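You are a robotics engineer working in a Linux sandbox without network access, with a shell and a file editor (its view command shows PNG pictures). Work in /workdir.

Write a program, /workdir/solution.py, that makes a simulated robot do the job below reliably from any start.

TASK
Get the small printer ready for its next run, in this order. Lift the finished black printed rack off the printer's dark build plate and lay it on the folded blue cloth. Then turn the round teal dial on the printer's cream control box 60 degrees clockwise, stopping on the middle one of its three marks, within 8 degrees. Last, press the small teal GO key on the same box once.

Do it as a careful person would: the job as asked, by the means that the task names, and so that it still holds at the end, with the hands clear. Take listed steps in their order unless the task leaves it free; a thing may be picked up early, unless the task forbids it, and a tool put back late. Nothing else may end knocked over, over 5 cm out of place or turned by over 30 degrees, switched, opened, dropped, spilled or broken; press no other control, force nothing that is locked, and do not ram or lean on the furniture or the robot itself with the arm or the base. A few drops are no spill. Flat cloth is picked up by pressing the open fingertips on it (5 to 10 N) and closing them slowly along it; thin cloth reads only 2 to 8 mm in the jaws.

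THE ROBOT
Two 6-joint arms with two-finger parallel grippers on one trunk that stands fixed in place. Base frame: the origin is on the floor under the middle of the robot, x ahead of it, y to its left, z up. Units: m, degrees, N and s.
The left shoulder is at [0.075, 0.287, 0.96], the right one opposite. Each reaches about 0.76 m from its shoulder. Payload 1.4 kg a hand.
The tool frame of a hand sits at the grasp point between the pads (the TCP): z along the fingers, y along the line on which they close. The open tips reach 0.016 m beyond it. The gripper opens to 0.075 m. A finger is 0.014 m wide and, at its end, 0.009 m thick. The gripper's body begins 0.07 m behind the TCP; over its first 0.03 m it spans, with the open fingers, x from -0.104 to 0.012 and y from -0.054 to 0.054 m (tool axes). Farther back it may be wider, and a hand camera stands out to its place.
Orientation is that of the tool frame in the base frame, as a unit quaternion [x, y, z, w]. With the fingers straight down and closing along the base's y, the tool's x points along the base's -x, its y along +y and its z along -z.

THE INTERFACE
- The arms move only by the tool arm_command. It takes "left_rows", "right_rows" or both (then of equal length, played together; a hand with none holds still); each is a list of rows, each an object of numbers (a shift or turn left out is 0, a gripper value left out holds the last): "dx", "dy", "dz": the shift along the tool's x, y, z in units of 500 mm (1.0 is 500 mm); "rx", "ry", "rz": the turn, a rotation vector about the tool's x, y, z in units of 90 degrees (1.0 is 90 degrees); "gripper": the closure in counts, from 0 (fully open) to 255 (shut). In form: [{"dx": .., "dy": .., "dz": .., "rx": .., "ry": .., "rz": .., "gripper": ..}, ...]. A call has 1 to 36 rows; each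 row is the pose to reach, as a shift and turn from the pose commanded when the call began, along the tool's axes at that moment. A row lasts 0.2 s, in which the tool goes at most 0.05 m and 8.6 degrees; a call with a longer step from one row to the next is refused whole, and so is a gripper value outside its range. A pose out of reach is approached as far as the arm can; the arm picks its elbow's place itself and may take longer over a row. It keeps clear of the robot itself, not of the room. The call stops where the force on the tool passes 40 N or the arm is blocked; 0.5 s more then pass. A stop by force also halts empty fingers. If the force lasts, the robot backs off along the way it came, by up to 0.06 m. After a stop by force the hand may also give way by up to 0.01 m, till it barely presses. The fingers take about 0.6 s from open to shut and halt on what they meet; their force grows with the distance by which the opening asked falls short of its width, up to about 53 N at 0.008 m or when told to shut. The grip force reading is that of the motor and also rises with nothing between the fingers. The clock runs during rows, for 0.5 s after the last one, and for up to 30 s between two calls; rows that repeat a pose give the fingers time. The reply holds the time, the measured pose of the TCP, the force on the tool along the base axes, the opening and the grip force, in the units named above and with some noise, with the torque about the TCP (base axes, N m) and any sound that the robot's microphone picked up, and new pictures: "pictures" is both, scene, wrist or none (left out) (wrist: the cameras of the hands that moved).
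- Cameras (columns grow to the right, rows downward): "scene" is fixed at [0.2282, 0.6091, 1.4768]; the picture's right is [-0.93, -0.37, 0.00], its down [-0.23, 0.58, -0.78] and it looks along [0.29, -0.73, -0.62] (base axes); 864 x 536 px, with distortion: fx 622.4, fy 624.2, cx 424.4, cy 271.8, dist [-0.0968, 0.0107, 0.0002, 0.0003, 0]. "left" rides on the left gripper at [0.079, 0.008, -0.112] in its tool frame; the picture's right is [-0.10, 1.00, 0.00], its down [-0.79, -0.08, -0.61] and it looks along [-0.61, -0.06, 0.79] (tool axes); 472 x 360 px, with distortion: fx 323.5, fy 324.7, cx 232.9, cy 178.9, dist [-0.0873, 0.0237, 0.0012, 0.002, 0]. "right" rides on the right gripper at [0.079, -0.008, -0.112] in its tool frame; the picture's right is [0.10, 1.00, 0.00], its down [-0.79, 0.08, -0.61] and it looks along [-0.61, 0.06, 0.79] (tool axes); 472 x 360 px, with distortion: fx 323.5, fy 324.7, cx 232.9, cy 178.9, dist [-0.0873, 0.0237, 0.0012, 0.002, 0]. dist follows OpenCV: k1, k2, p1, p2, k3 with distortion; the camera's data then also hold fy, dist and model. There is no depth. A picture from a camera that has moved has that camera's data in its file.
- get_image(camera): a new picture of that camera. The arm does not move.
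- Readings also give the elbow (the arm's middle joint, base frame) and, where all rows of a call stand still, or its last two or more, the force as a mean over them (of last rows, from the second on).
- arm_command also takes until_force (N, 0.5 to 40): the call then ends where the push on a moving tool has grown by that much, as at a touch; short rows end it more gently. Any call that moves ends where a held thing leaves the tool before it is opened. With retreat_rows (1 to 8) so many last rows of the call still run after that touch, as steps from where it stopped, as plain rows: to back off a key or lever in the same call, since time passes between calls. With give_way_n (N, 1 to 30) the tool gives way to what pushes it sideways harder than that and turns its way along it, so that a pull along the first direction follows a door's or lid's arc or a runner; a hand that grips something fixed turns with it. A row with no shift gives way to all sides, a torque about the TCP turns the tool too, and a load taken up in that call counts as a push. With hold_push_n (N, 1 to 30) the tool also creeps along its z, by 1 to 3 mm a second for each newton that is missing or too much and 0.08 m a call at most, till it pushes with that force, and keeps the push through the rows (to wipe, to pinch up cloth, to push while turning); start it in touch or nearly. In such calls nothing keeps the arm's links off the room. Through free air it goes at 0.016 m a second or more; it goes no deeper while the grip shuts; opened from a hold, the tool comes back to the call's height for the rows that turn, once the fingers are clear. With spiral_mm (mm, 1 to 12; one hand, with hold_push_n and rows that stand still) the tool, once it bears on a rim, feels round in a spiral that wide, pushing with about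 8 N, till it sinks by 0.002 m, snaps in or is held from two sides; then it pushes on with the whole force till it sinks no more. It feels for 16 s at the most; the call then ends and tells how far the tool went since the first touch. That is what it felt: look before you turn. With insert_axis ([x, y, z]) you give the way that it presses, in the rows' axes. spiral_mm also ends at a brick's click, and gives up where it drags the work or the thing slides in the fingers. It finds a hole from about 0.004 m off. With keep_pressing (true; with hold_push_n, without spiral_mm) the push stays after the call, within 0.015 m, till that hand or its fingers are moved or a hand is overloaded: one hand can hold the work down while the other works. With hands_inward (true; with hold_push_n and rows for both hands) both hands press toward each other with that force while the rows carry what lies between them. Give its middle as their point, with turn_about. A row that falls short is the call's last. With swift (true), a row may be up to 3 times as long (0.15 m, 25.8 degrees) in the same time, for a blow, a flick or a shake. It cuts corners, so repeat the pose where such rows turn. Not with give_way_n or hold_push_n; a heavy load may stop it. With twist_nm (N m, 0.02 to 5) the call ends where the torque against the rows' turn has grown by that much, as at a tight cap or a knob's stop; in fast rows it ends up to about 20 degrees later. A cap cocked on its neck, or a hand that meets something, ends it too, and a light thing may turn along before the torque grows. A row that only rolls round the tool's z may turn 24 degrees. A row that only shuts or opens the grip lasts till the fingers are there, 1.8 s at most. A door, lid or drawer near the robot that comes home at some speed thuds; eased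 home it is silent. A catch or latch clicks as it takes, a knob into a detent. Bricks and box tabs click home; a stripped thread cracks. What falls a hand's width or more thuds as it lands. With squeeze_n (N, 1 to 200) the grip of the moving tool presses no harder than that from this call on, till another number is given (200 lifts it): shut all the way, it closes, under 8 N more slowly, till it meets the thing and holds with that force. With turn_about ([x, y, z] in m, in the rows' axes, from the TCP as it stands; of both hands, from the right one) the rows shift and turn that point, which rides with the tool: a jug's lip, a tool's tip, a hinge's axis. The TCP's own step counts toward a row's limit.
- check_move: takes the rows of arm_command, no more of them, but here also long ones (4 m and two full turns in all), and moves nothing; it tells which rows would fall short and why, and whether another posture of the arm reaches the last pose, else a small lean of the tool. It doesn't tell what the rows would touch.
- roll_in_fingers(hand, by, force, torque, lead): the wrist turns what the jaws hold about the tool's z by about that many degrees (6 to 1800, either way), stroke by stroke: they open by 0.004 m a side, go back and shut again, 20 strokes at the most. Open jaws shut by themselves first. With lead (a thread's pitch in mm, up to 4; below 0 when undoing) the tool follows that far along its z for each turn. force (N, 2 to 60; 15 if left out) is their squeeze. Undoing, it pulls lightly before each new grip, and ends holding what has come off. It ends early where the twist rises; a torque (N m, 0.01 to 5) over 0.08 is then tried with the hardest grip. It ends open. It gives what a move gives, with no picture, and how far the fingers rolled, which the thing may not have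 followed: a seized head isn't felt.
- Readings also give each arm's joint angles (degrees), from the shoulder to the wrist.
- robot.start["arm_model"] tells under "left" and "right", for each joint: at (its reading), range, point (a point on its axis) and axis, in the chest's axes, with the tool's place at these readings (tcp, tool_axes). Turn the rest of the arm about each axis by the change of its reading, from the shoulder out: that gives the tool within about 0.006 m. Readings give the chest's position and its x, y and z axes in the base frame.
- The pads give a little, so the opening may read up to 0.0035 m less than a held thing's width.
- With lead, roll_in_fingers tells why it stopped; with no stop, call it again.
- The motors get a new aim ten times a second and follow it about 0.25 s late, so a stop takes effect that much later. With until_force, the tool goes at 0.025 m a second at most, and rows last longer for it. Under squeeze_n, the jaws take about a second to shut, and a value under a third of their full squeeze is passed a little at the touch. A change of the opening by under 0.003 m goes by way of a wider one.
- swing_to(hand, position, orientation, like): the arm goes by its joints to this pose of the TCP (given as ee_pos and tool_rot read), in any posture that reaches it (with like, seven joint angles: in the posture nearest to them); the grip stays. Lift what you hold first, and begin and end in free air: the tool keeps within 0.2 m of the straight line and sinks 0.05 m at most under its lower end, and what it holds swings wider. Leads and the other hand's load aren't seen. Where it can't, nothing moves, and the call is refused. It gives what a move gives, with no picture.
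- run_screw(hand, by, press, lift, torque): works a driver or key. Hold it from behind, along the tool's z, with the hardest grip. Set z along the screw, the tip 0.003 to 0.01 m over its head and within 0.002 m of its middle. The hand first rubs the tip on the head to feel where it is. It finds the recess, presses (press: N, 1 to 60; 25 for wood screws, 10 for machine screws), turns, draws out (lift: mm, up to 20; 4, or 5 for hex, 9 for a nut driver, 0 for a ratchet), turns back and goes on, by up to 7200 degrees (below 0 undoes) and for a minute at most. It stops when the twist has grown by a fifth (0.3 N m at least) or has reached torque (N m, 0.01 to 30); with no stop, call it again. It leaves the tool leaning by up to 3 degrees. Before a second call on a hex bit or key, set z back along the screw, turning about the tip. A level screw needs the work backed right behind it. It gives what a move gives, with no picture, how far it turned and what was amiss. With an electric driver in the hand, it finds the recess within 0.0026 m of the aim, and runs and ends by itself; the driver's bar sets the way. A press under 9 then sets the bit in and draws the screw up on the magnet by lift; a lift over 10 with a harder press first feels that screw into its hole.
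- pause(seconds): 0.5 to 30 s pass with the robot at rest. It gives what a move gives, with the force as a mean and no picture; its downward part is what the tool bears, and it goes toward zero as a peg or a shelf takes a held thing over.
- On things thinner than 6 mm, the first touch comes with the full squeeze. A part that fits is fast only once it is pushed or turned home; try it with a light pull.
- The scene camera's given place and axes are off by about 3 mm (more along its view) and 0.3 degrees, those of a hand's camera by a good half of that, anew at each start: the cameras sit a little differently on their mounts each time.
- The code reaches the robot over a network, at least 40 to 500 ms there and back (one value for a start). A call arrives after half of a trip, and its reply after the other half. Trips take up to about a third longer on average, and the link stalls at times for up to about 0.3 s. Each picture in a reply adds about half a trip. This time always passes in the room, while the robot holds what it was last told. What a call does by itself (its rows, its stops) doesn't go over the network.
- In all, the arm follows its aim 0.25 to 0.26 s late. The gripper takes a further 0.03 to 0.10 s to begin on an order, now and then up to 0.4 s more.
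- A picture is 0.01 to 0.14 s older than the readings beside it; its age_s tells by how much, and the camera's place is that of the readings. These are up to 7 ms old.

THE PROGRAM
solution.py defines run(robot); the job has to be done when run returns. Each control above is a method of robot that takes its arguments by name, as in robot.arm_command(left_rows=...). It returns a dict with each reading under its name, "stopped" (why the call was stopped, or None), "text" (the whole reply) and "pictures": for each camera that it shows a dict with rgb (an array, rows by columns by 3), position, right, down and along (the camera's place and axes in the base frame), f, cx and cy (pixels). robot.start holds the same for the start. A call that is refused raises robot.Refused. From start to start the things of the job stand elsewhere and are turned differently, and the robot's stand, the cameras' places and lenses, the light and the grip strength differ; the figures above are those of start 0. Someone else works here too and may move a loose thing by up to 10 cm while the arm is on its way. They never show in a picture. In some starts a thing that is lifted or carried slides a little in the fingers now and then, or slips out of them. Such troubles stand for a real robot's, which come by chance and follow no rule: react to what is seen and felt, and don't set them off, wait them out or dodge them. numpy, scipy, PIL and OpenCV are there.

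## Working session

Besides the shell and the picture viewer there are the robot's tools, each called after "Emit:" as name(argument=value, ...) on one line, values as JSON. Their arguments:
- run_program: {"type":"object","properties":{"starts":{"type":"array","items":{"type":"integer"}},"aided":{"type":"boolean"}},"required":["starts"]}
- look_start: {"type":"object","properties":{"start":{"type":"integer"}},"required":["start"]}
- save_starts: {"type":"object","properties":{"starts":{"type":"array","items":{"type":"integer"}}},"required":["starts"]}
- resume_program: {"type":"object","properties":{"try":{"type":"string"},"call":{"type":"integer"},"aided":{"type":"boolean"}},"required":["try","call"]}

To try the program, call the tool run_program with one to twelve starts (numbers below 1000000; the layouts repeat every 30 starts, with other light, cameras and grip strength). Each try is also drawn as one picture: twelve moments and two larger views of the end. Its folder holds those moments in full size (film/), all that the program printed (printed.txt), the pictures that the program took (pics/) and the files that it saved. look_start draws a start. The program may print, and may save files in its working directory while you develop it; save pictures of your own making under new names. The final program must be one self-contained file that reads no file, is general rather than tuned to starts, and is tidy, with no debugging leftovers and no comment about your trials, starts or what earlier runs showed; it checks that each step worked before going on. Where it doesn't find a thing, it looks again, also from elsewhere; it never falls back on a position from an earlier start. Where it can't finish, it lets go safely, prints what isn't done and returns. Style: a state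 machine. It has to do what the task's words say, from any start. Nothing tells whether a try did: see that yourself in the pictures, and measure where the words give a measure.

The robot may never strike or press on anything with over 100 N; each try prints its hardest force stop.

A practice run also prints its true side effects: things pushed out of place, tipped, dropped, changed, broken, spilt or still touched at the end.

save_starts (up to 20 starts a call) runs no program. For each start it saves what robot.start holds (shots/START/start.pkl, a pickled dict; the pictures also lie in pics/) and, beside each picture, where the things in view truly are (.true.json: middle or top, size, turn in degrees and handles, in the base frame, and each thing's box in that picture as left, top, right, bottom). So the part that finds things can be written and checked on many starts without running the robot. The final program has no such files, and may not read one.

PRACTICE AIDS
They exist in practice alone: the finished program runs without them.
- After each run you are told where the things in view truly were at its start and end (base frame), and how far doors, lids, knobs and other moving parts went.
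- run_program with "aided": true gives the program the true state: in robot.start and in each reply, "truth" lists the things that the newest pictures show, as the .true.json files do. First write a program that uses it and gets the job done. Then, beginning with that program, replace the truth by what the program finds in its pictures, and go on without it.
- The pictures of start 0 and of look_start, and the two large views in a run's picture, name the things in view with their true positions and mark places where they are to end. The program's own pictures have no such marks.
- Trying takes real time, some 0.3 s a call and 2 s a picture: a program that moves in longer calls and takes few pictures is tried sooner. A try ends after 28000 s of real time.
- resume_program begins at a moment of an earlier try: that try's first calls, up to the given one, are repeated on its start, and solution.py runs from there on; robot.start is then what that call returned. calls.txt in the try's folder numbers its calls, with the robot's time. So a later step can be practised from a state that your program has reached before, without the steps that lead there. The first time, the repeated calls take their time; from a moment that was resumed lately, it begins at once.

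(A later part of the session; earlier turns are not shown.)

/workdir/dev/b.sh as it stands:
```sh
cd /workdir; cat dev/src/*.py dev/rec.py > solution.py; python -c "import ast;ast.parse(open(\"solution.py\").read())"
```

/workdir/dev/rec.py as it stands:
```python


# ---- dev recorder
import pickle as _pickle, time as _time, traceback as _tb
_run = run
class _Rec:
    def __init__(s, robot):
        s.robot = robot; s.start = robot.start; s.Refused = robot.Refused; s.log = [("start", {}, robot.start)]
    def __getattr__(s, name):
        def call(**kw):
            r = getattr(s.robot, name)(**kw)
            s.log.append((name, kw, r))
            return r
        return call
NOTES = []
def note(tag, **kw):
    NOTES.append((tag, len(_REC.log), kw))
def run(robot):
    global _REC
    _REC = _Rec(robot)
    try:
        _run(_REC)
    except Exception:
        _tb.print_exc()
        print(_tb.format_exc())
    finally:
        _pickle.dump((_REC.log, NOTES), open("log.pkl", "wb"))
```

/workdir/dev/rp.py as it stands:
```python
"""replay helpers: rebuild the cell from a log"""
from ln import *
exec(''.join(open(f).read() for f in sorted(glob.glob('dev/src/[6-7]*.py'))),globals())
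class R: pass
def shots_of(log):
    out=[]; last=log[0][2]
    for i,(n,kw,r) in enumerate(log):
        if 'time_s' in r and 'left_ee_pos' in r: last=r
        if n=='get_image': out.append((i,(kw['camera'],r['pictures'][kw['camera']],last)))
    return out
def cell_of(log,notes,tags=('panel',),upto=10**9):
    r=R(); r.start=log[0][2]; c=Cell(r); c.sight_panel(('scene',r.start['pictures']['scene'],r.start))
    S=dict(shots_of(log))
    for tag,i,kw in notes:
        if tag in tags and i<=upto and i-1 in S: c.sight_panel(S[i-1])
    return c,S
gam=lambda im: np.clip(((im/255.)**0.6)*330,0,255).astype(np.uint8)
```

```bash
cd /workdir; cat dev/src/80_job*
```

```text
# ---------------------------------------------------------------- the job

class Job:
    """The state machine: each state does one step, checks it and returns the state that follows."""
    STEPS = ("lay the rack on the cloth", "turn the dial to its middle mark", "press GO")
    MOST_VISITS = 10            # of any one state
    PANEL_SIGHTINGS = 4         # with a hand's camera, before that hand touches anything
    ON_CLOTH = 0.035            # how far the rack may end from the middle of the cloth

    def __init__(self, robot):
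        self.cell = Cell(robot)
        self.arm = self.cell.arms["right"]      # the arm at work; the other one is parked
        self.steps_done = 0
        self.rack_hint = np.array([0.06, -0.21, PLATE_Z])   # where to look for the rack first
        self.doubted = None                     # a pose of the rack that a check has called into question
        self.taken_at = None                    # the tool's pose when it took the rack
        self.before_go = None                   # clicks heard and the display's text before the first stroke on GO

    def run(self):
        state, visits = self.find_printer, Counter()
        while state:
            visits[state] += 1
            if visits[state] > self.MOST_VISITS:
                state = self.give_up
            try:
                state = state()
            except (Trouble, self.cell.robot.Refused) as trouble:
                print(f"{state.__name__}: {trouble}")
                note('trouble', text=str(trouble))
                state = None if state == self.give_up else self.recover
        undone = self.STEPS[self.steps_done:]
        print("Not done: " + "; ".join(undone) if undone else "The printer is ready.")

    def next_step(self):
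        if not self.cell.survey.sightings:
            return self.find_printer
        return (self.find_things, self.turn_dial, self.press_go, self.clear_away)[self.steps_done]

    # Looking.

    def look_at(self, target, earlier, near, far, **options):
        """A hand picture of the target from a place unlike the earlier ones, to which it is added."""
        q = self.cell.viewpoints(self.arm, target, near, far, **options)
        if not len(q):
            q = self.cell.viewpoints(self.arm, target, near, far + 0.15, lowest=25 * DEG)
        if not len(q):
            raise Trouble("there is no place to look from")
        novelty = np.min([np.linalg.norm(q - other, axis=1) for other in earlier], 0) if earlier else 0
        earlier.append(q[np.argmax(novelty - 0.5 * np.linalg.norm(q - self.arm.joints(), axis=1))])
        self.arm.travel(earlier[-1])
        return self.cell.shoot(self.arm.hand)[0]

    def panel_views(self, most):
        """Views of the control panel from ever new places."""
        earlier = []
        for _ in range(most):
            view = self.cell.sight_panel(self.look_at(apply(PANEL, (0.025, -0.012, 0)), earlier, 0.20, 0.28))
            note('panel', ok=view is not None)
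            if view:
                yield view

    def read_panel(self, read, most):
        """What a function reads off the first view of the panel in which it can, or None."""
        return next((value for value in map(read, self.panel_views(most)) if value is not None), None)

    def locate_cloth(self):
        cell, earlier = self.cell, []
        shots = cell.shoot("scene")
        for y in (0.23, 0.23, 0.33, 0.13, None):
            evidence = cloth_evidence([cell.view(shot) for shot in shots])
            cloth = search_cloth(evidence)
            match = cloth_match(evidence, cloth)
            note('cloth', cloth=cloth, match=match)
            if match > (0.72 if len(shots) < 3 else 0.35):
                cell.cloth = cloth
                return
            if y is not None:
                shots.append(self.look_at(cloth[:3, 3] if match > 0.15 else np.array([0, y, DESK_Z]), earlier, 0.28, 0.38))
        raise Trouble("the cloth is not to be seen")

    def likeliest_rack(self, views, guesses=()):
        """The rack's pose by these pictures, and how well it fits them."""
        fits = [refine_rack(views, rack) for rack in [*guesses, *search_rack(views, shift(PLATE_Z * Z), PLATE)]]
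        if max(fit for _, fit in fits) < 0.55:
            surfaces = [(shift(DESK_Z * Z), (DESK_EDGE_X, 0.16, -0.1, 0.5)), (PANEL, (-0.05, 0.1, -0.08, 0.06)),
                        (self.cell.cloth, (-0.08, 0.08, -0.08, 0.08))]
            fits += [refine_rack(views, rack) for surface in surfaces for rack in search_rack(views, *surface)]
        note('racks', fits=sorted(fits, key=lambda fit: -fit[1])[:2])
        return max(fits, key=lambda fit: fit[1])

    def locate_rack(self):
        """Look from several places until the pictures agree on the rack."""
        cell, earlier = self.cell, []
        views = [cell.view(shot) for shot in cell.shoot("scene")]
        rack, fit = self.likeliest_rack(views)
        for _ in range(6):
            before, target = rack, rack[:3, 3] if fit > 0.5 else self.rack_hint
            views = views[-2:] + [cell.view(self.look_at(target, earlier, 0.22, 0.32))]
            rack, fit = self.likeliest_rack(views, [before])
            if fit > 0.5 and len(earlier) > 1 and apart(rack, before) < 0.008:
                cell.rack, self.rack_hint = rack, rack[:3, 3]
                return
        raise Trouble("the rack is not to be seen")

    def rack_has_moved(self):
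        rack = self.cell.rack
        if self.doubted is not None and apart(rack, self.doubted) < 0.01:
            return False
        scene, close_up = (self.cell.view(shot) for shot in self.cell.shoot("scene", self.arm.hand))
        here, (best, there) = refine_rack([scene], rack)[1], self.likeliest_rack([scene], [rack])
        note('hover', rack=rack, here=here, best=best, there=there, own=refine_rack([close_up], rack)[1])
        if apart(best, rack) > 0.015 and there > max(here + 0.1, 0.5):
            return True
        return here < 0.3 and refine_rack([close_up], rack)[1] < 0.45

    def cloth_has_moved(self):
        """Whether the cloth lies elsewhere than thought; if so, its pose is set right."""
        cell = self.cell
        evidence = cloth_evidence([cell.view(shot) for shot in cell.shoot("scene", self.arm.hand)])
        best = search_cloth(evidence)
        here, there = cloth_match(evidence, cell.cloth), cloth_match(evidence, best)
        note('overcloth', here=here, best=best, there=there, opening=self.arm.opening())
        if there < here + 0.08:
            return False
        cell.cloth = best
        return True

    def rack_is_on_cloth(self):
        place = apply(inv(self.cell.cloth), self.cell.rack[:3, 3])
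        return np.hypot(*place[:2]) < self.ON_CLOTH and abs(place[2]) < 0.03

    # Choosing the arm.

    def park(self, arm):
        """Fold an arm up beside the robot."""
        side = 1 if arm.hand == "left" else -1
        q = np.array([[side * azimuth, -15, 95, 70, 0, 0] for azimuth in (45, 30, 60, 15, 75)]) * DEG
        goal = q[np.minimum(arm.clearance(q), 0.06).argmax()]
        if abs(goal - arm.joints()).max() > 10 * DEG:
            arm.travel(goal)

    def work_with(self, arm):
        """Park the other arm and calibrate this one on the panel."""
        self.park(self.cell.partner(arm))
        self.arm = arm
        views = self.panel_views(3 * self.PANEL_SIGHTINGS)
        while self.cell.survey.count(arm.hand) < self.PANEL_SIGHTINGS:
            if next(views, None) is None:
                raise Trouble(f"the {arm.hand} camera does not make out the control panel")

    def ablest(self, plan):
        """The arm for which a plan scores best; the one at work keeps the job unless the other is much better."""
        scores = {arm: plan(arm)[0] for arm in self.cell.arms.values()}
        if max(scores.values()) <= 0:
            raise Trouble("it is out of reach of both arms")
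        return max(scores, key=lambda arm: scores[arm] + 0.5 * (arm is self.arm and scores[arm] > 0))

    def planned(self, plan):
        """Put the ablest arm to work and return its touch."""
        while self.ablest(plan) is not self.arm:
            self.work_with(self.cell.partner(self.arm))
        return plan(self.arm)[1]

    # Touching.

    def hover(self, touch):
        target = above(touch, HOVER)
        if self.arm.load is None:
            self.arm.travel(self.arm.solve(target)[0])
        else:
            self.arm.carry(target)
        self.arm.settle(target)

    def line_up(self, touch, height=0.03):
        """From the hover down to just above the thing."""
        self.arm.glide(above(touch, height), pace=0.3)
        self.arm.settle(above(touch, height))

    def rise(self, height=HOVER):
        self.arm.trim = np.zeros(6)
        self.arm.glide(above(self.arm.tool(), height), pace=0.3)

    def holding_rack(self):
        return self.arm.load is not None and 0.05 < self.arm.opening() < 0.071

    def set_down(self, touch):
        """From the hover: lower the rack until it bears, and let it go."""
        arm = self.arm
        self.line_up(touch)
        height = arm.land(above(touch, -0.003))
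        note('down', height=height, opening=arm.opening())
        if not self.holding_rack():
            raise Trouble("the rack has slipped out")
        arm.grip(FULL_OPENING)
        self.cell.rack, arm.load = touch @ arm.load, None
        self.rack_hint = self.cell.rack[:3, 3]
        self.rise()

    def put_back(self):
        self.hover(self.taken_at)
        self.set_down(self.taken_at)

    def let_go(self):
        """Open the hand and lift it clear."""
        arm = self.arm
        if arm.load is not None:
            self.rack_hint, arm.load = (arm.tool() @ arm.load)[:3, 3] * (1, 1, 0) + PANEL[:3, 3], None
        if arm.opening() > 0.01:
            arm.grip(min(arm.opening() + 0.02, FULL_OPENING))
        if arm.clearance(arm.joints()) < 0.025:
            self.rise()
        arm.grip(FULL_OPENING)

    def stroke_key(self, touch):
        """Bear on the key in small steps until it clicks: a quick or a hard stroke makes it bounce."""
        cell, arm = self.cell, self.arm
        clicks = cell.clicks
        arm.grip(0)
        self.hover(touch)
        self.line_up(touch)
        self.line_up(touch, 0.008)
        while cell.clicks == clicks and arm.bearing() < 0.03 and arm.miss(touch)[5] < 0.008:
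            arm.send(above(arm.order, np.array([-0.003, -0.006])))
        note('press', bearing=arm.bearing(), tool=arm.tool(), touch=touch)
        self.rise()
        arm.grip(FULL_OPENING)

    # The states.

    def find_printer(self):
        cell = self.cell
        if cell.sight_panel(cell.shoot("scene")[0]):
            return self.find_things
        for arm in cell.arms.values():
            self.park(cell.partner(arm))
            self.arm, earlier = arm, []
            for y in (0, 0.12, -0.12, 0.25, -0.25):
                shot = self.look_at(np.array([0.53, y, 0.8]), earlier, 0.3, 0.42, room=0.02)
                if cell.sight_panel(shot) or cell.sight_panel(cell.shoot("scene")[0]):
                    return self.find_things
        raise Trouble("the control panel is not to be seen")

    def find_things(self):
        cell = self.cell
        self.work_with(self.arm)
        self.locate_cloth()
        self.locate_rack()
        if self.rack_is_on_cloth():
            return self.check_rack
        arm = self.ablest(lambda arm: plan_pick(arm, cell.rack, cell.cloth))
        if arm is not self.arm:
            self.work_with(arm)
            return self.find_things
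        return self.pick_rack

    def pick_rack(self):
        cell, arm = self.cell, self.arm
        touch = cell.rack @ plan_pick(arm, cell.rack, cell.cloth)[1]
        arm.grip(FULL_OPENING)
        self.hover(touch)
        self.line_up(touch)
        if self.rack_has_moved():
            self.doubted = cell.rack
            raise Trouble("the rack is no longer where it was")
        height = arm.land(above(touch, 0.002))
        note('down', height=height)
        if height > 0.009:
            raise Trouble("the fingers did not get down beside the rack")
        arm.grip(0)
        note('shut', opening=arm.opening(), tool=arm.tool(), touch=touch, grip=inv(cell.rack) @ touch)
        self.taken_at = arm.tool()
        arm.load, cell.rack = inv(straightened(inv(cell.rack) @ self.taken_at)), None
        if not self.holding_rack():
            raise Trouble("the fingers did not close on the rack")
        self.rise()
        return self.lay_rack

    def lay_rack(self):
        arm = self.arm
        if not self.holding_rack():
            raise Trouble("the rack has slipped out")
        scores, racks = plan_laying(arm, inv(arm.load)[None], self.cell.cloth)
        if scores[0] <= 0:
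            self.put_back()
            raise Trouble("the cloth is out of reach with this grip")
        touch = racks[0] @ inv(arm.load)
        self.hover(touch)
        if self.cloth_has_moved():
            return self.lay_rack
        self.set_down(touch)
        return self.check_rack

    def check_rack(self):
        cell = self.cell
        views = [cell.view(self.look_at(cell.rack[:3, 3], [], 0.25, 0.35)), cell.view(cell.shoot("scene")[0])]
        cell.cloth = search_cloth(cloth_evidence(views))
        options = [cell.rack, *search_rack(views, cell.cloth, (-0.05, 0.05, -0.05, 0.05))]
        rack, fit = max((refine_rack(views, rack) for rack in options), key=lambda fit: fit[1])
        note('laid', fit=fit, rack=rack, cloth=cell.cloth)
        if fit > 0.5:
            cell.rack = rack
        if fit <= 0.5 or not self.rack_is_on_cloth():
            raise Trouble("the rack does not lie on the middle of the cloth")
        self.steps_done = 1
        return self.turn_dial

    def turn_dial(self):
        angle = self.read_panel(pointer_angle, 6)
        note('pointer', angle=angle)
        if angle is None:
            raise Trouble("the dial's pointer is not to be seen")
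        stroke = DIAL_MIDDLE_MARK - angle
        if abs(stroke) < 3 * DEG:
            self.steps_done = 2
            return self.press_go
        touch, arm = self.planned(lambda arm: plan_dial(arm, stroke)), self.arm
        arm.grip(DIAL_OPENING)
        self.hover(touch)
        self.line_up(touch)
        height = arm.land(touch)
        note('down', height=height)
        if height > 0.007:
            raise Trouble("the fingers did not get down beside the dial")
        arm.grip(0)
        note('shut', opening=arm.opening(), tool=arm.tool(), touch=touch)
        if abs(arm.opening() - 2 * DIAL_RADIUS) > 0.006:
            raise Trouble("the fingers did not close on the dial")
        arm.follow(on_dial(touch, np.linspace(0, stroke, 40)), pace=0.5)
        arm.grip(DIAL_OPENING)
        self.rise()
        arm.grip(FULL_OPENING)
        return self.turn_dial

    def press_go(self):
        """Stroke the key unless its click or a new text on the display shows that it has been pressed."""
        cell = self.cell
        touch = self.planned(plan_key)
        if self.before_go is None:
            self.before_go = cell.clicks, self.read_panel(display_text, 3)
        else:
            clicks, text = self.before_go
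            now = self.read_panel(display_text, 3)
            changed = text is not None and now is not None and text @ now < 0.65
            note('display', same=None if text is None or now is None else text @ now, clicks=cell.clicks - clicks)
            if changed or cell.clicks > clicks:
                self.steps_done = 3
                return self.clear_away
        self.stroke_key(touch)
        return self.press_go

    def clear_away(self):
        self.park(self.arm)

    def recover(self):
        """Get the hand free and take up the open step again."""
        self.cell.wait()
        if self.holding_rack():
            self.rise(0.03)
            return self.lay_rack
        self.let_go()
        return self.next_step()

    def give_up(self):
        if self.holding_rack():
            self.put_back()
        self.let_go()
        self.park(self.arm)


def run(robot):
    Job(robot).run()
```

```bash
cd /workdir; sh dev/b.sh; ls runs | tail -8; cat dev/ln.py; cat dev/mkres.py; df -h /workdir | tail -1
```

```text
018_start7
019_start7
020_start16
020_start17
020_start19
020_start24
020_start28
020_start39
from lg import *
np.set_printoptions(precision=1,suppress=True,linewidth=220)
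def P(T): return f'({T[0,3]*1000:.0f},{T[1,3]*1000:.0f},{T[2,3]*1000:.0f};{yaw_of(T)/DEG:.1f})'
def show(v):
    if isinstance(v,np.ndarray) and v.shape==(4,4): return P(v)
    if isinstance(v,(list,tuple)): return '['+' '.join(show(x) for x in v)+']'
    if isinstance(v,(float,np.floating)): return f'{v:.3f}'
    return str(v)
if __name__=='__main__':
  for run in sys.argv[1:]:
    log,notes=load(run); print('==',run)
    for tag,i,kw in notes:
        r=next(l[2] for l in log[i-1::-1] if 'time_s' in l[2]); extra=''
        if 'touch' in kw:
            d=kw.pop('tool'); t=kw.pop('touch'); extra=f"off {(d-t)[:3,3]*1000} F {r['left_wrist_force']} {r['right_wrist_force']}"
        print(i,r['time_s'],tag,' '.join(f'{k}={show(v)}' for k,v in kw.items()),extra)
    for i,(n,kw,r) in enumerate(log):
        if r.get('stopped') or any(w in r.get('text','').lower() for w in ('sound','click','beep','heard','thud')) and i: print(i,n,r.get('stopped'),[l for l in r['text'].split('\n') if any(w in l.lower() for w in ('sound','click','beep','heard','thud'))])
"""python dev/mkres.py RUN CALL tail.py : solution.py that resumes RUN at CALL with its calibration, runs experiment(job)"""
from rp import *
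import base64
run,call,tail=sys.argv[1],int(sys.argv[2]),sys.argv[3]
log,notes=load(run); c,S=cell_of(log,notes,('panel','pointer'),upto=call+1)
st=dict(survey=c.survey.__dict__,order={},cloth=None,rack=None)
for hand in HANDS:
    o=tool_pose(log[0][2],hand)
    for name,kw,r in log[1:call+1]:
        rows=kw.get(hand+'_rows')
        if rows:
            o=o@from_vector(np.array([rows[-1].get(k,0) for k in ('rx','ry','rz','dx','dy','dz')])*np.repeat([90*DEG,0.5],3))
            if r['stopped']: o=tool_pose(r,hand)
    st['order'][hand]=o
for tag,i,kw in notes:
    if i<=call+1:
        if tag=='cloth': st['cloth']=kw['cloth']
        if tag in('hover','laid'): st['rack']=kw['rack']
        if tag=='racks': st['rack']=kw['fits'][0][0]
src=''.join(open(f).read() for f in sorted(glob.glob('dev/src/*.py')))
src+=f'''
import pickle,base64
STATE=pickle.loads(base64.b64decode({base64.b64encode(pickle.dumps(st))!r}))
def _sv(self,start): self.__dict__.update(STATE['survey'])
Survey.__init__=_sv
def run(robot):
    job=Job(robot)
    for h,a in job.cell.arms.items(): a.order=STATE['order'][h]
    job.cell.cloth,job.cell.rack=STATE['cloth'],STATE['rack']
    np.set_printoptions(precision=1,suppress=True,linewidth=200)
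    experiment(job)
'''+open(tail).read()+open('dev/rec.py').read()
open('solution.py','w').write(src)
/dev/vda        252G  2.4G   79G   3% /
```

Emit:
run_program(starts=[40,41,42,43,44,48,50,51])

```text
start 40: the program ran to its end; ended at 212 s after 97 calls; force stops 0; side effects: none; picture: runs/021_start40/film.png
truly, at the start (base frame, m): printed tool rack middle [0.684, -0.134, 0.86], turned 45.0 degrees; folded cleaning cloth middle [0.373, 0.081, 0.77], turned 88.0 degrees; small printer dial middle [0.5, -0.053, 0.803], turned to 0.0 degrees (shut 0.0, open 120.0); go key middle [0.527, -0.094, 0.794], slid to -0.0 (shut 0.0, open 0.002); usb stick middle [0.332, 0.354, 0.764], turned -25.0 degrees; brass nozzle middle [0.383, 0.405, 0.769], turned -45.0 degrees; nozzle dish middle [0.392, 0.414, 0.767], turned 45.0 degrees; brass nozzle middle [0.4, 0.422, 0.769], turned -45.0 degrees; crimson pla spool middle [0.52, 0.308, 0.81], turned -25.0 degrees; printed enclosure middle [0.314, 0.484, 0.771], turned -45.0 degrees; art brush middle [0.175, 0.501, 0.765], turned -43.0 degrees; printed sensor case middle [0.438, 0.488, 0.768], turned -54.0 degrees; dryer dial middle [0.334, 0.563, 0.784], turned to 0.0 degrees (shut 0.0, open 120.0); small printer type key middle [0.549, -0.074, 0.805], slid to -0.0 (shut 0.0, open 0.002); marker pen middle [0.18, 0.534, 0.769], turned -48.0 degrees; printed plaque middle [0.231, 0.564, 0.767], turned -45.0 degrees
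truly, at the end (base frame, m): printed tool rack middle [0.379, 0.09, 0.79], turned 46.0 degrees; folded cleaning cloth middle [0.373, 0.081, 0.77], turned 88.0 degrees; small printer dial middle [0.5, -0.053, 0.803], turned to 59.8 degrees (shut 0.0, open 120.0); go key middle [0.527, -0.094, 0.794], slid to -0.0 (shut 0.0, open 0.002); art brush middle [0.175, 0.501, 0.765], turned -43.0 degrees; marker pen middle [0.18, 0.534, 0.769], turned -48.0 degrees; printed enclosure middle [0.314, 0.484, 0.771], turned -45.0 degrees; printed plaque middle [0.231, 0.564, 0.767], turned -45.0 degrees; dryer dial middle [0.334, 0.563, 0.784], turned to 0.0 degrees (shut 0.0, open 120.0); dryer start key middle [0.294, 0.612, 0.786], slid to -0.0 (shut 0.0, open 0.002); filler tin middle [0.162, 0.636, 0.771], turned -45.0 degrees; usb stick middle [0.332, 0.354, 0.764], turned -25.0 degrees; brass nozzle middle [0.383, 0.405, 0.769], turned -45.0 degrees; filler tin lid middle [0.094, 0.61, 0.762], turned -20.0 degrees; brass nozzle middle [0.4, 0.422, 0.769], turned -45.0 degrees; dryer lid middle [0.372, 0.712, 0.884], turned to -0.0 degrees (shut 0.0, open 95.0)
truly, parts that move: small printer dial turns from 0 (shut) to 120 (open) degrees: 0 at the start, 0 to 59.8 on the way, 59.8 at the end; go key slides from 0 (shut) to 2 (open) mm: -0 at the start, -0 to 1.8 on the way, -0 at the end; dryer dial turns from 0 (shut) to 120 (open) degrees: 0 at the start, 0 to 0 on the way, 0 at the end; small printer type key slides from 0 (shut) to 2 (open) mm: -0 at the start, -0 to -0 on the way, -0 at the end; dryer start key slides from 0 (shut) to 2 (open) mm: -0 at the start, -0 to -0 on the way, -0 at the end; dryer lid turns from 0 (shut) to 95 (open) degrees: -0 at the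 start, -0 to -0 on the way, -0 at the end; small printer head slides from -15 (shut) to 210 (open) mm: 0 at the start, 0 to 0 on the way, 0 at the end; small printer bed slides from 0 (shut) to 170 (open) mm: 0 at the start, 0 to 0.1 on the way, 0.1 at the end
The printer is ready.

start 41: the program ran to its end; ended at 164 s after 98 calls; force stops 0; side effects: none; picture: runs/021_start41/film.png
truly, at the start (base frame, m): printed tool rack middle [0.719, -0.028, 0.86], turned 45.0 degrees; folded cleaning cloth middle [0.393, 0.221, 0.77], turned -43.0 degrees; small printer dial middle [0.535, 0.053, 0.803], turned to 0.0 degrees (shut 0.0, open 120.0); go key middle [0.562, 0.012, 0.794], slid to -0.0 (shut 0.0, open 0.002); small printer feed tube middle [0.655, 0.193, 1.117]; small printer type key middle [0.585, 0.032, 0.805], slid to -0.0 (shut 0.0, open 0.002); usb stick middle [0.368, 0.46, 0.764], turned -25.0 degrees; crimson pla spool middle [0.555, 0.414, 0.81], turned -25.0 degrees; small printer power switch middle [0.7, 0.222, 0.85], turned to 12.0 degrees (shut -12.0, open 12.0); small printer bed middle [0.752, -0.035, 0.837], slid to 0.0 (shut 0.0, open 0.17); slate build plate middle [0.756, -0.037, 0.849], turned -45.0 degrees
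truly, at the end (base frame, m): printed tool rack middle [0.398, 0.219, 0.79], turned 60.0 degrees; folded cleaning cloth middle [0.393, 0.221, 0.77], turned -43.0 degrees; small printer dial middle [0.535, 0.053, 0.803], turned to 59.5 degrees (shut 0.0, open 120.0); go key middle [0.562, 0.012, 0.794], slid to -0.0 (shut 0.0, open 0.002); art brush middle [0.211, 0.607, 0.765], turned -43.0 degrees; usb stick middle [0.368, 0.46, 0.764], turned -25.0 degrees; printed enclosure middle [0.35, 0.59, 0.771], turned -45.0 degrees; marker pen middle [0.216, 0.64, 0.769], turned -48.0 degrees; printed plaque middle [0.267, 0.67, 0.767], turned -45.0 degrees; nozzle dish middle [0.428, 0.52, 0.767], turned 45.0 degrees; dryer dial middle [0.369, 0.669, 0.784], turned to 0.0 degrees (shut 0.0, open 120.0); dryer start key middle [0.33, 0.718, 0.786], slid to -0.0 (shut 0.0, open 0.002); filler tin lid middle [0.129, 0.716, 0.762], turned -20.0 degrees; filler tin middle [0.198, 0.742, 0.771], turned -45.0 degrees; printed sensor case middle [0.474, 0.594, 0.768], turned -54.0 degrees; crimson pla spool middle [0.555, 0.414, 0.81], turned -25.0 degrees
truly, parts that move: small printer dial turns from 0 (shut) to 120 (open) degrees: 0 at the start, 0 to 59.5 on the way, 59.5 at the end; go key slides from 0 (shut) to 2 (open) mm: -0 at the start, -0 to 2 on the way, -0 at the end; small printer type key slides from 0 (shut) to 2 (open) mm: -0 at the start, -0 to -0 on the way, -0 at the end; small printer power switch turns from -12 (shut) to 12 (open) degrees: 12 at the start, 12 to 12 on the way, 12 at the end; small printer bed slides from 0 (shut) to 170 (open) mm: 0 at the start, 0 to 0.1 on the way, 0.1 at the end; dryer dial turns from 0 (shut) to 120 (open) degrees: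 0 at the start, 0 to 0 on the way, 0 at the end; dryer start key slides from 0 (shut) to 2 (open) mm: -0 at the start, -0 to -0 on the way, -0 at the end; small printer head slides from -15 (shut) to 210 (open) mm: 0 at the start, 0 to 0 on the way, 0 at the end
The printer is ready.

start 42: the program ran to its end; ended at 181 s after 98 calls; force stops 0; side effects: none; picture: runs/021_start42/film.png
truly, at the start (base frame, m): printed tool rack middle [0.755, -0.134, 0.86], turned 45.0 degrees; folded cleaning cloth middle [0.414, 0.069, 0.77], turned 82.0 degrees; small printer dial middle [0.57, -0.053, 0.803], turned to 0.0 degrees (shut 0.0, open 120.0); go key middle [0.597, -0.094, 0.794], slid to -0.0 (shut 0.0, open 0.002); usb stick middle [0.403, 0.354, 0.764], turned -25.0 degrees; printed enclosure middle [0.385, 0.485, 0.771], turned -45.0 degrees; nozzle dish middle [0.463, 0.414, 0.767], turned 45.0 degrees; art brush middle [0.246, 0.501, 0.765], turned -43.0 degrees; marker pen middle [0.251, 0.534, 0.769], turned -48.0 degrees; crimson pla spool middle [0.59, 0.308, 0.81], turned -25.0 degrees; printed plaque middle [0.302, 0.564, 0.767], turned -45.0 degrees; dryer dial middle [0.404, 0.563, 0.784], turned to 0.0 degrees (shut 0.0, open 120.0); printed sensor case middle [0.509, 0.488, 0.768], turned -54.0 degrees; small printer type key middle [0.62, -0.074, 0.805], slid to -0.0 (shut 0.0, open 0.002); glue stick middle [0.534, 0.569, 0.808], turned -45.0 degrees; filler tin middle [0.233, 0.636, 0.771], turned -45.0 degrees
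truly, at the end (base frame, m): printed tool rack middle [0.425, 0.072, 0.79], turned 37.0 degrees; folded cleaning cloth middle [0.414, 0.069, 0.77], turned 82.0 degrees; small printer dial middle [0.57, -0.053, 0.803], turned to 59.6 degrees (shut 0.0, open 120.0); go key middle [0.597, -0.094, 0.794], slid to -0.0 (shut 0.0, open 0.002); art brush middle [0.246, 0.501, 0.765], turned -43.0 degrees; marker pen middle [0.251, 0.534, 0.769], turned -48.0 degrees; printed plaque middle [0.302, 0.564, 0.767], turned -45.0 degrees; printed enclosure middle [0.385, 0.485, 0.771], turned -45.0 degrees; filler tin lid middle [0.165, 0.61, 0.762], turned -20.0 degrees; filler tin middle [0.233, 0.636, 0.771], turned -45.0 degrees; dryer dial middle [0.404, 0.563, 0.784], turned to 0.0 degrees (shut 0.0, open 120.0); usb stick middle [0.403, 0.354, 0.764], turned -25.0 degrees; bench scale tare button middle [0.109, 0.668, 0.779], slid to -0.0 (shut 0.0, open 0.002); nozzle dish middle [0.463, 0.414, 0.767], turned 45.0 degrees; dryer lid middle [0.442, 0.712, 0.884], turned to -0.0 degrees (shut 0.0, open 95.0); printed sensor case middle [0.509, 0.488, 0.768], turned -54.0 degrees
truly, parts that move: small printer dial turns from 0 (shut) to 120 (open) degrees: 0 at the start, 0 to 59.6 on the way, 59.6 at the end; go key slides from 0 (shut) to 2 (open) mm: -0 at the start, -0 to 2 on the way, -0 at the end; dryer dial turns from 0 (shut) to 120 (open) degrees: 0 at the start, 0 to 0 on the way, 0 at the end; small printer type key slides from 0 (shut) to 2 (open) mm: -0 at the start, -0 to -0 on the way, -0 at the end; bench scale tare button slides from 0 (shut) to 2 (open) mm: -0 at the start, -0 to -0 on the way, -0 at the end; dryer lid turns from 0 (shut) to 95 (open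) degrees: -0 at the start, -0 to -0 on the way, -0 at the end; small printer bed slides from 0 (shut) to 170 (open) mm: 0 at the start, 0 to 0.1 on the way, 0.1 at the end; small printer head slides from -15 (shut) to 210 (open) mm: 0 at the start, 0 to 0 on the way, 0 at the end
The printer is ready.

start 43: the program ran to its end; ended at 178 s after 95 calls; force stops 0; side effects: none; picture: runs/021_start43/film.png
truly, at the start (base frame, m): printed tool rack middle [0.657, -0.185, 0.86], turned -43.0 degrees; folded cleaning cloth middle [0.355, 0.064, 0.77], turned -154.0 degrees; small printer dial middle [0.5, -0.053, 0.803], turned to 0.0 degrees (shut 0.0, open 120.0); go key middle [0.527, -0.094, 0.794], slid to -0.0 (shut 0.0, open 0.002); usb stick middle [0.332, 0.354, 0.764], turned -25.0 degrees; brass nozzle middle [0.383, 0.405, 0.769], turned -45.0 degrees; nozzle dish middle [0.392, 0.414, 0.767], turned 45.0 degrees; brass nozzle middle [0.4, 0.422, 0.769], turned -45.0 degrees; crimson pla spool middle [0.52, 0.308, 0.81], turned -25.0 degrees; printed enclosure middle [0.314, 0.484, 0.771], turned -45.0 degrees; art brush middle [0.175, 0.501, 0.765], turned -43.0 degrees; printed sensor case middle [0.438, 0.488, 0.768], turned -54.0 degrees; dryer dial middle [0.334, 0.563, 0.784], turned to 0.0 degrees (shut 0.0, open 120.0); marker pen middle [0.18, 0.534, 0.769], turned -48.0 degrees; printed plaque middle [0.231, 0.564, 0.767], turned -45.0 degrees; glue stick middle [0.463, 0.569, 0.808], turned -45.0 degrees
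truly, at the end (base frame, m): printed tool rack middle [0.365, 0.064, 0.79], turned 62.0 degrees; folded cleaning cloth middle [0.355, 0.064, 0.77], turned -154.0 degrees; small printer dial middle [0.5, -0.053, 0.803], turned to 60.7 degrees (shut 0.0, open 120.0); go key middle [0.527, -0.094, 0.794], slid to -0.0 (shut 0.0, open 0.002); art brush middle [0.175, 0.501, 0.765], turned -43.0 degrees; marker pen middle [0.18, 0.534, 0.769], turned -48.0 degrees; printed enclosure middle [0.314, 0.484, 0.771], turned -45.0 degrees; printed plaque middle [0.231, 0.564, 0.767], turned -45.0 degrees; dryer dial middle [0.334, 0.563, 0.784], turned to 0.0 degrees (shut 0.0, open 120.0); dryer start key middle [0.294, 0.612, 0.786], slid to -0.0 (shut 0.0, open 0.002); usb stick middle [0.332, 0.354, 0.764], turned -25.0 degrees; brass nozzle middle [0.383, 0.405, 0.769], turned -45.0 degrees; brass nozzle middle [0.4, 0.422, 0.769], turned -45.0 degrees; nozzle dish middle [0.392, 0.414, 0.767], turned 45.0 degrees; filler tin middle [0.162, 0.636, 0.771], turned -45.0 degrees; filler tin lid middle [0.094, 0.61, 0.762], turned -20.0 degrees
truly, parts that move: small printer dial turns from 0 (shut) to 120 (open) degrees: 0 at the start, 0 to 60.7 on the way, 60.7 at the end; go key slides from 0 (shut) to 2 (open) mm: -0 at the start, -0 to 1.5 on the way, -0 at the end; dryer dial turns from 0 (shut) to 120 (open) degrees: 0 at the start, 0 to 0 on the way, 0 at the end; dryer start key slides from 0 (shut) to 2 (open) mm: -0 at the start, -0 to -0 on the way, -0 at the end; small printer type key slides from 0 (shut) to 2 (open) mm: -0 at the start, -0 to -0 on the way, -0 at the end; small printer bed slides from 0 (shut) to 170 (open) mm: 0 at the start, 0 to 0 on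 the way, 0 at the end; small printer head slides from -15 (shut) to 210 (open) mm: 0 at the start, 0 to 0 on the way, 0 at the end; small printer beam slides from -80 (shut) to 80 (open) mm: 0 at the start, 0 to 0 on the way, 0 at the end
The printer is ready.

start 44: the program ran to its end; ended at 1010 s after 290 calls; force stops 0; side effects: tool rack on the floor; tool rack was dropped, not set down; picture: runs/021_start44/film.png
truly, at the start (base frame, m): printed tool rack middle [0.755, -0.063, 0.86], turned 45.0 degrees; folded cleaning cloth middle [0.393, 0.194, 0.77], turned 10.0 degrees; small printer dial middle [0.57, 0.017, 0.803], turned to 0.0 degrees (shut 0.0, open 120.0); go key middle [0.597, -0.023, 0.794], slid to -0.0 (shut 0.0, open 0.002); small printer type key middle [0.62, -0.003, 0.805], slid to -0.0 (shut 0.0, open 0.002); usb stick middle [0.403, 0.424, 0.764], turned -25.0 degrees
truly, at the end (base frame, m): printed tool rack middle [0.23, -0.61, 0.01], turned 1.0 degrees; folded cleaning cloth middle [0.393, 0.194, 0.77], turned 10.0 degrees; small printer dial middle [0.57, 0.017, 0.803], turned to 0.3 degrees (shut 0.0, open 120.0); go key middle [0.597, -0.023, 0.794], slid to -0.0 (shut 0.0, open 0.002); art brush middle [0.246, 0.571, 0.765], turned -43.0 degrees; marker pen middle [0.251, 0.605, 0.769], turned -48.0 degrees; printed enclosure middle [0.385, 0.555, 0.771], turned -45.0 degrees; usb stick middle [0.403, 0.424, 0.764], turned -25.0 degrees; printed plaque middle [0.302, 0.634, 0.767], turned -45.0 degrees; filler tin lid middle [0.164, 0.681, 0.762], turned -20.0 degrees; dryer dial middle [0.404, 0.634, 0.784], turned to 0.0 degrees (shut 0.0, open 120.0); filler tin middle [0.233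, 0.707, 0.771], turned -45.0 degrees; nozzle dish middle [0.463, 0.485, 0.767], turned 45.0 degrees; dryer start key middle [0.365, 0.683, 0.786], slid to -0.0 (shut 0.0, open 0.002); bench scale tare button middle [0.109, 0.738, 0.779], slid to -0.0 (shut 0.0, open 0.002); printed sensor case middle [0.509, 0.559, 0.768], turned -54.0 degrees
truly, parts that move: small printer dial turns from 0 (shut) to 120 (open) degrees: 0 at the start, 0 to 0.3 on the way, 0.3 at the end; go key slides from 0 (shut) to 2 (open) mm: -0 at the start, -0 to -0 on the way, -0 at the end; small printer type key slides from 0 (shut) to 2 (open) mm: -0 at the start, -0 to -0 on the way, -0 at the end; dryer dial turns from 0 (shut) to 120 (open) degrees: 0 at the start, 0 to 0 on the way, 0 at the end; dryer start key slides from 0 (shut) to 2 (open) mm: -0 at the start, -0 to -0 on the way, -0 at the end; bench scale tare button slides from 0 (shut) to 2 (open) mm: -0 at the start, -0 to -0 on the way, -0 at the end; small printer bed slides from 0 (shut) to 170 (open) mm: 0 at the start, 0 to 0.1 on the way, 0.1 at the end; small printer head slides from -15 (shut) to 210 (open) mm: 0 at the start, 0 to 0 on the way, 0 at the end
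lay_rack: the right arm was stopped: stopped in row 15 (right hand): the held thing left the tool; the commanded pose is now the measured one
find_things: the rack is not to be seen
find_things: the rack is not to be seen
find_things: the rack is not to be seen
find_things: the rack is not to be seen
find_things: the rack is not to be seen
find_things: the rack is not to be seen
find_things: the rack is not to be seen
find_things: the rack is not to be seen
find_things: the rack is not to be seen
Not done: lay the rack on the cloth; turn the dial to its middle mark; press GO

start 48: the program ran to its end; ended at 168 s after 104 calls; force stops 0; side effects: none; picture: runs/021_start48/film.png
truly, at the start (base frame, m): printed tool rack middle [0.719, -0.098, 0.86], turned 45.0 degrees; folded cleaning cloth middle [0.401, 0.069, 0.77], turned -145.0 degrees; small printer dial middle [0.535, -0.018, 0.803], turned to 0.0 degrees (shut 0.0, open 120.0); go key middle [0.562, -0.059, 0.794], slid to -0.0 (shut 0.0, open 0.002); small printer type key middle [0.585, -0.039, 0.805], slid to -0.0 (shut 0.0, open 0.002); small printer feed tube middle [0.655, 0.122, 1.117]; usb stick middle [0.368, 0.389, 0.764], turned -25.0 degrees; crimson pla spool middle [0.555, 0.343, 0.81], turned -25.0 degrees
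truly, at the end (base frame, m): printed tool rack middle [0.407, 0.067, 0.79], turned 81.0 degrees; folded cleaning cloth middle [0.401, 0.069, 0.77], turned -145.0 degrees; small printer dial middle [0.535, -0.018, 0.803], turned to 60.7 degrees (shut 0.0, open 120.0); go key middle [0.562, -0.059, 0.794], slid to -0.0 (shut 0.0, open 0.002); art brush middle [0.211, 0.536, 0.765], turned -43.0 degrees; marker pen middle [0.215, 0.569, 0.769], turned -48.0 degrees; printed enclosure middle [0.35, 0.52, 0.771], turned -45.0 degrees; printed plaque middle [0.266, 0.599, 0.767], turned -45.0 degrees; usb stick middle [0.368, 0.389, 0.764], turned -25.0 degrees; dryer dial middle [0.369, 0.598, 0.784], turned to 0.0 degrees (shut 0.0, open 120.0); dryer start key middle [0.329, 0.648, 0.786], slid to -0.0 (shut 0.0, open 0.002); nozzle dish middle [0.428, 0.449, 0.767], turned 45.0 degrees; filler tin middle [0.198, 0.672, 0.771], turned -45.0 degrees; filler tin lid middle [0.129, 0.646, 0.762], turned -20.0 degrees; dryer lid middle [0.407, 0.747, 0.884], turned to -0.0 degrees (shut 0.0, open 95.0); bench scale tare button middle [0.073, 0.703, 0.779], slid to -0.0 (shut 0.0, open 0.002)
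truly, parts that move: small printer dial turns from 0 (shut) to 120 (open) degrees: 0 at the start, 0 to 60.7 on the way, 60.7 at the end; go key slides from 0 (shut) to 2 (open) mm: -0 at the start, -0 to 2 on the way, -0 at the end; small printer type key slides from 0 (shut) to 2 (open) mm: -0 at the start, -0 to 0.4 on the way, -0 at the end; dryer dial turns from 0 (shut) to 120 (open) degrees: 0 at the start, 0 to 0 on the way, 0 at the end; dryer start key slides from 0 (shut) to 2 (open) mm: -0 at the start, -0 to -0 on the way, -0 at the end; dryer lid turns from 0 (shut) to 95 (open) degrees: -0 at the start, -0 to -0 on the way, -0 at the end; small printer head slides from -15 (shut) to 210 (open) mm: 0 at the start, 0 to 0 on the way, 0 at the end; small printer bed slides from 0 (shut) to 170 (open) mm: 0 at the start, 0 to 0 on the way, 0 at the end
The printer is ready.

start 50: the program ran to its end; ended at 184 s after 91 calls; force stops 0; side effects: none; picture: runs/021_start50/film.png
truly, at the start (base frame, m): printed tool rack middle [0.719, -0.028, 0.86], turned 45.0 degrees; folded cleaning cloth middle [0.406, 0.168, 0.77], turned 145.0 degrees; small printer dial middle [0.535, 0.053, 0.803], turned to 0.0 degrees (shut 0.0, open 120.0); go key middle [0.562, 0.012, 0.794], slid to -0.0 (shut 0.0, open 0.002); small printer feed tube middle [0.655, 0.193, 1.117]; small printer type key middle [0.585, 0.032, 0.805], slid to -0.0 (shut 0.0, open 0.002); usb stick middle [0.368, 0.46, 0.764], turned -25.0 degrees; crimson pla spool middle [0.555, 0.414, 0.81], turned -25.0 degrees
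truly, at the end (base frame, m): printed tool rack middle [0.414, 0.167, 0.79], turned 12.0 degrees; folded cleaning cloth middle [0.406, 0.168, 0.77], turned 145.0 degrees; small printer dial middle [0.535, 0.053, 0.803], turned to 58.9 degrees (shut 0.0, open 120.0); go key middle [0.562, 0.012, 0.794], slid to -0.0 (shut 0.0, open 0.002); art brush middle [0.211, 0.607, 0.765], turned -43.0 degrees; usb stick middle [0.368, 0.46, 0.764], turned -25.0 degrees; printed enclosure middle [0.35, 0.59, 0.771], turned -45.0 degrees; marker pen middle [0.216, 0.64, 0.769], turned -48.0 degrees; printed plaque middle [0.267, 0.67, 0.767], turned -45.0 degrees; nozzle dish middle [0.428, 0.52, 0.767], turned 45.0 degrees; dryer dial middle [0.369, 0.669, 0.784], turned to 0.0 degrees (shut 0.0, open 120.0); dryer start key middle [0.33, 0.718, 0.786], slid to -0.0 (shut 0.0, open 0.002); filler tin lid middle [0.129, 0.716, 0.762], turned -20.0 degrees; filler tin middle [0.198, 0.742, 0.771], turned -45.0 degrees; printed sensor case middle [0.474, 0.594, 0.768], turned -54.0 degrees; crimson pla spool middle [0.555, 0.414, 0.81], turned -25.0 degrees
truly, parts that move: small printer dial turns from 0 (shut) to 120 (open) degrees: 0 at the start, 0 to 58.9 on the way, 58.9 at the end; go key slides from 0 (shut) to 2 (open) mm: -0 at the start, -0 to 2 on the way, -0 at the end; small printer type key slides from 0 (shut) to 2 (open) mm: -0 at the start, -0 to -0 on the way, -0 at the end; dryer dial turns from 0 (shut) to 120 (open) degrees: 0 at the start, 0 to 0 on the way, 0 at the end; dryer start key slides from 0 (shut) to 2 (open) mm: -0 at the start, -0 to -0 on the way, -0 at the end; small printer bed slides from 0 (shut) to 170 (open) mm: 0 at the start, 0 to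 0.1 on the way, 0.1 at the end; small printer head slides from -15 (shut) to 210 (open) mm: 0 at the start, 0 to 0 on the way, 0 at the end; small printer beam slides from -80 (shut) to 80 (open) mm: 0 at the start, 0 to 0 on the way, 0 at the end
The printer is ready.

start 51: the program ran to its end; ended at 186 s after 107 calls; force stops 0; side effects: none; picture: runs/021_start51/film.png
truly, at the start (base frame, m): printed tool rack middle [0.719, -0.169, 0.86], turned 45.0 degrees; folded cleaning cloth middle [0.443, 0.035, 0.77], turned -152.0 degrees; small printer dial middle [0.535, -0.089, 0.803], turned to 0.0 degrees (shut 0.0, open 120.0); go key middle [0.562, -0.129, 0.794], slid to -0.0 (shut 0.0, open 0.002); usb stick middle [0.368, 0.318, 0.764], turned -25.0 degrees; brass nozzle middle [0.419, 0.369, 0.769], turned -45.0 degrees; printed enclosure middle [0.35, 0.449, 0.771], turned -45.0 degrees; nozzle dish middle [0.428, 0.378, 0.767], turned 45.0 degrees; brass nozzle middle [0.436, 0.386, 0.769], turned -45.0 degrees; art brush middle [0.211, 0.465, 0.765], turned -43.0 degrees; crimson pla spool middle [0.555, 0.272, 0.81], turned -25.0 degrees; marker pen middle [0.216, 0.499, 0.769], turned -48.0 degrees; dryer dial middle [0.369, 0.528, 0.784], turned to 0.0 degrees (shut 0.0, open 120.0); printed sensor case middle [0.474, 0.453, 0.768], turned -54.0 degrees; printed plaque middle [0.267, 0.528, 0.767], turned -45.0 degrees; dryer start key middle [0.33, 0.577, 0.786], slid to -0.0 (shut 0.0, open 0.002)
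truly, at the end (base frame, m): printed tool rack middle [0.445, 0.037, 0.79], turned 57.0 degrees; folded cleaning cloth middle [0.443, 0.035, 0.77], turned -152.0 degrees; small printer dial middle [0.535, -0.089, 0.803], turned to 59.9 degrees (shut 0.0, open 120.0); go key middle [0.562, -0.129, 0.794], slid to -0.0 (shut 0.0, open 0.002); marker pen middle [0.216, 0.499, 0.769], turned -48.0 degrees; art brush middle [0.211, 0.465, 0.765], turned -43.0 degrees; printed plaque middle [0.267, 0.528, 0.767], turned -45.0 degrees; printed enclosure middle [0.35, 0.449, 0.771], turned -45.0 degrees; dryer start key middle [0.33, 0.577, 0.786], slid to -0.0 (shut 0.0, open 0.002); dryer dial middle [0.369, 0.528, 0.784], turned to 0.0 degrees (shut 0.0, open 120.0); filler tin middle [0.198, 0.601, 0.771], turned -45.0 degrees; filler tin lid middle [0.129, 0.575, 0.762], turned -20.0 degrees; dryer lid middle [0.407, 0.676, 0.884], turned to -0.0 degrees (shut 0.0, open 95.0); usb stick middle [0.368, 0.318, 0.764], turned -25.0 degrees; brass nozzle middle [0.419, 0.369, 0.769], turned -45.0 degrees; bench scale tare button middle [0.074, 0.632, 0.779], slid to -0.0 (shut 0.0, open 0.002)
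truly, parts that move: small printer dial turns from 0 (shut) to 120 (open) degrees: 0 at the start, 0 to 59.9 on the way, 59.9 at the end; go key slides from 0 (shut) to 2 (open) mm: -0 at the start, -0 to 2 on the way, -0 at the end; dryer dial turns from 0 (shut) to 120 (open) degrees: 0 at the start, 0 to 0 on the way, 0 at the end; dryer start key slides from 0 (shut) to 2 (open) mm: -0 at the start, -0 to -0 on the way, -0 at the end; dryer lid turns from 0 (shut) to 95 (open) degrees: -0 at the start, -0 to -0 on the way, -0 at the end; small printer type key slides from 0 (shut) to 2 (open) mm: -0 at the start, -0 to -0 on the way, -0 at the end; small printer bed slides from 0 (shut) to 170 (open) mm: 0 at the start, 0 to 0 on the way, 0 at the end; small printer head slides from -15 (shut) to 210 (open) mm: 0 at the start, 0 to 0 on the way, 0 at the end
The printer is ready.
```

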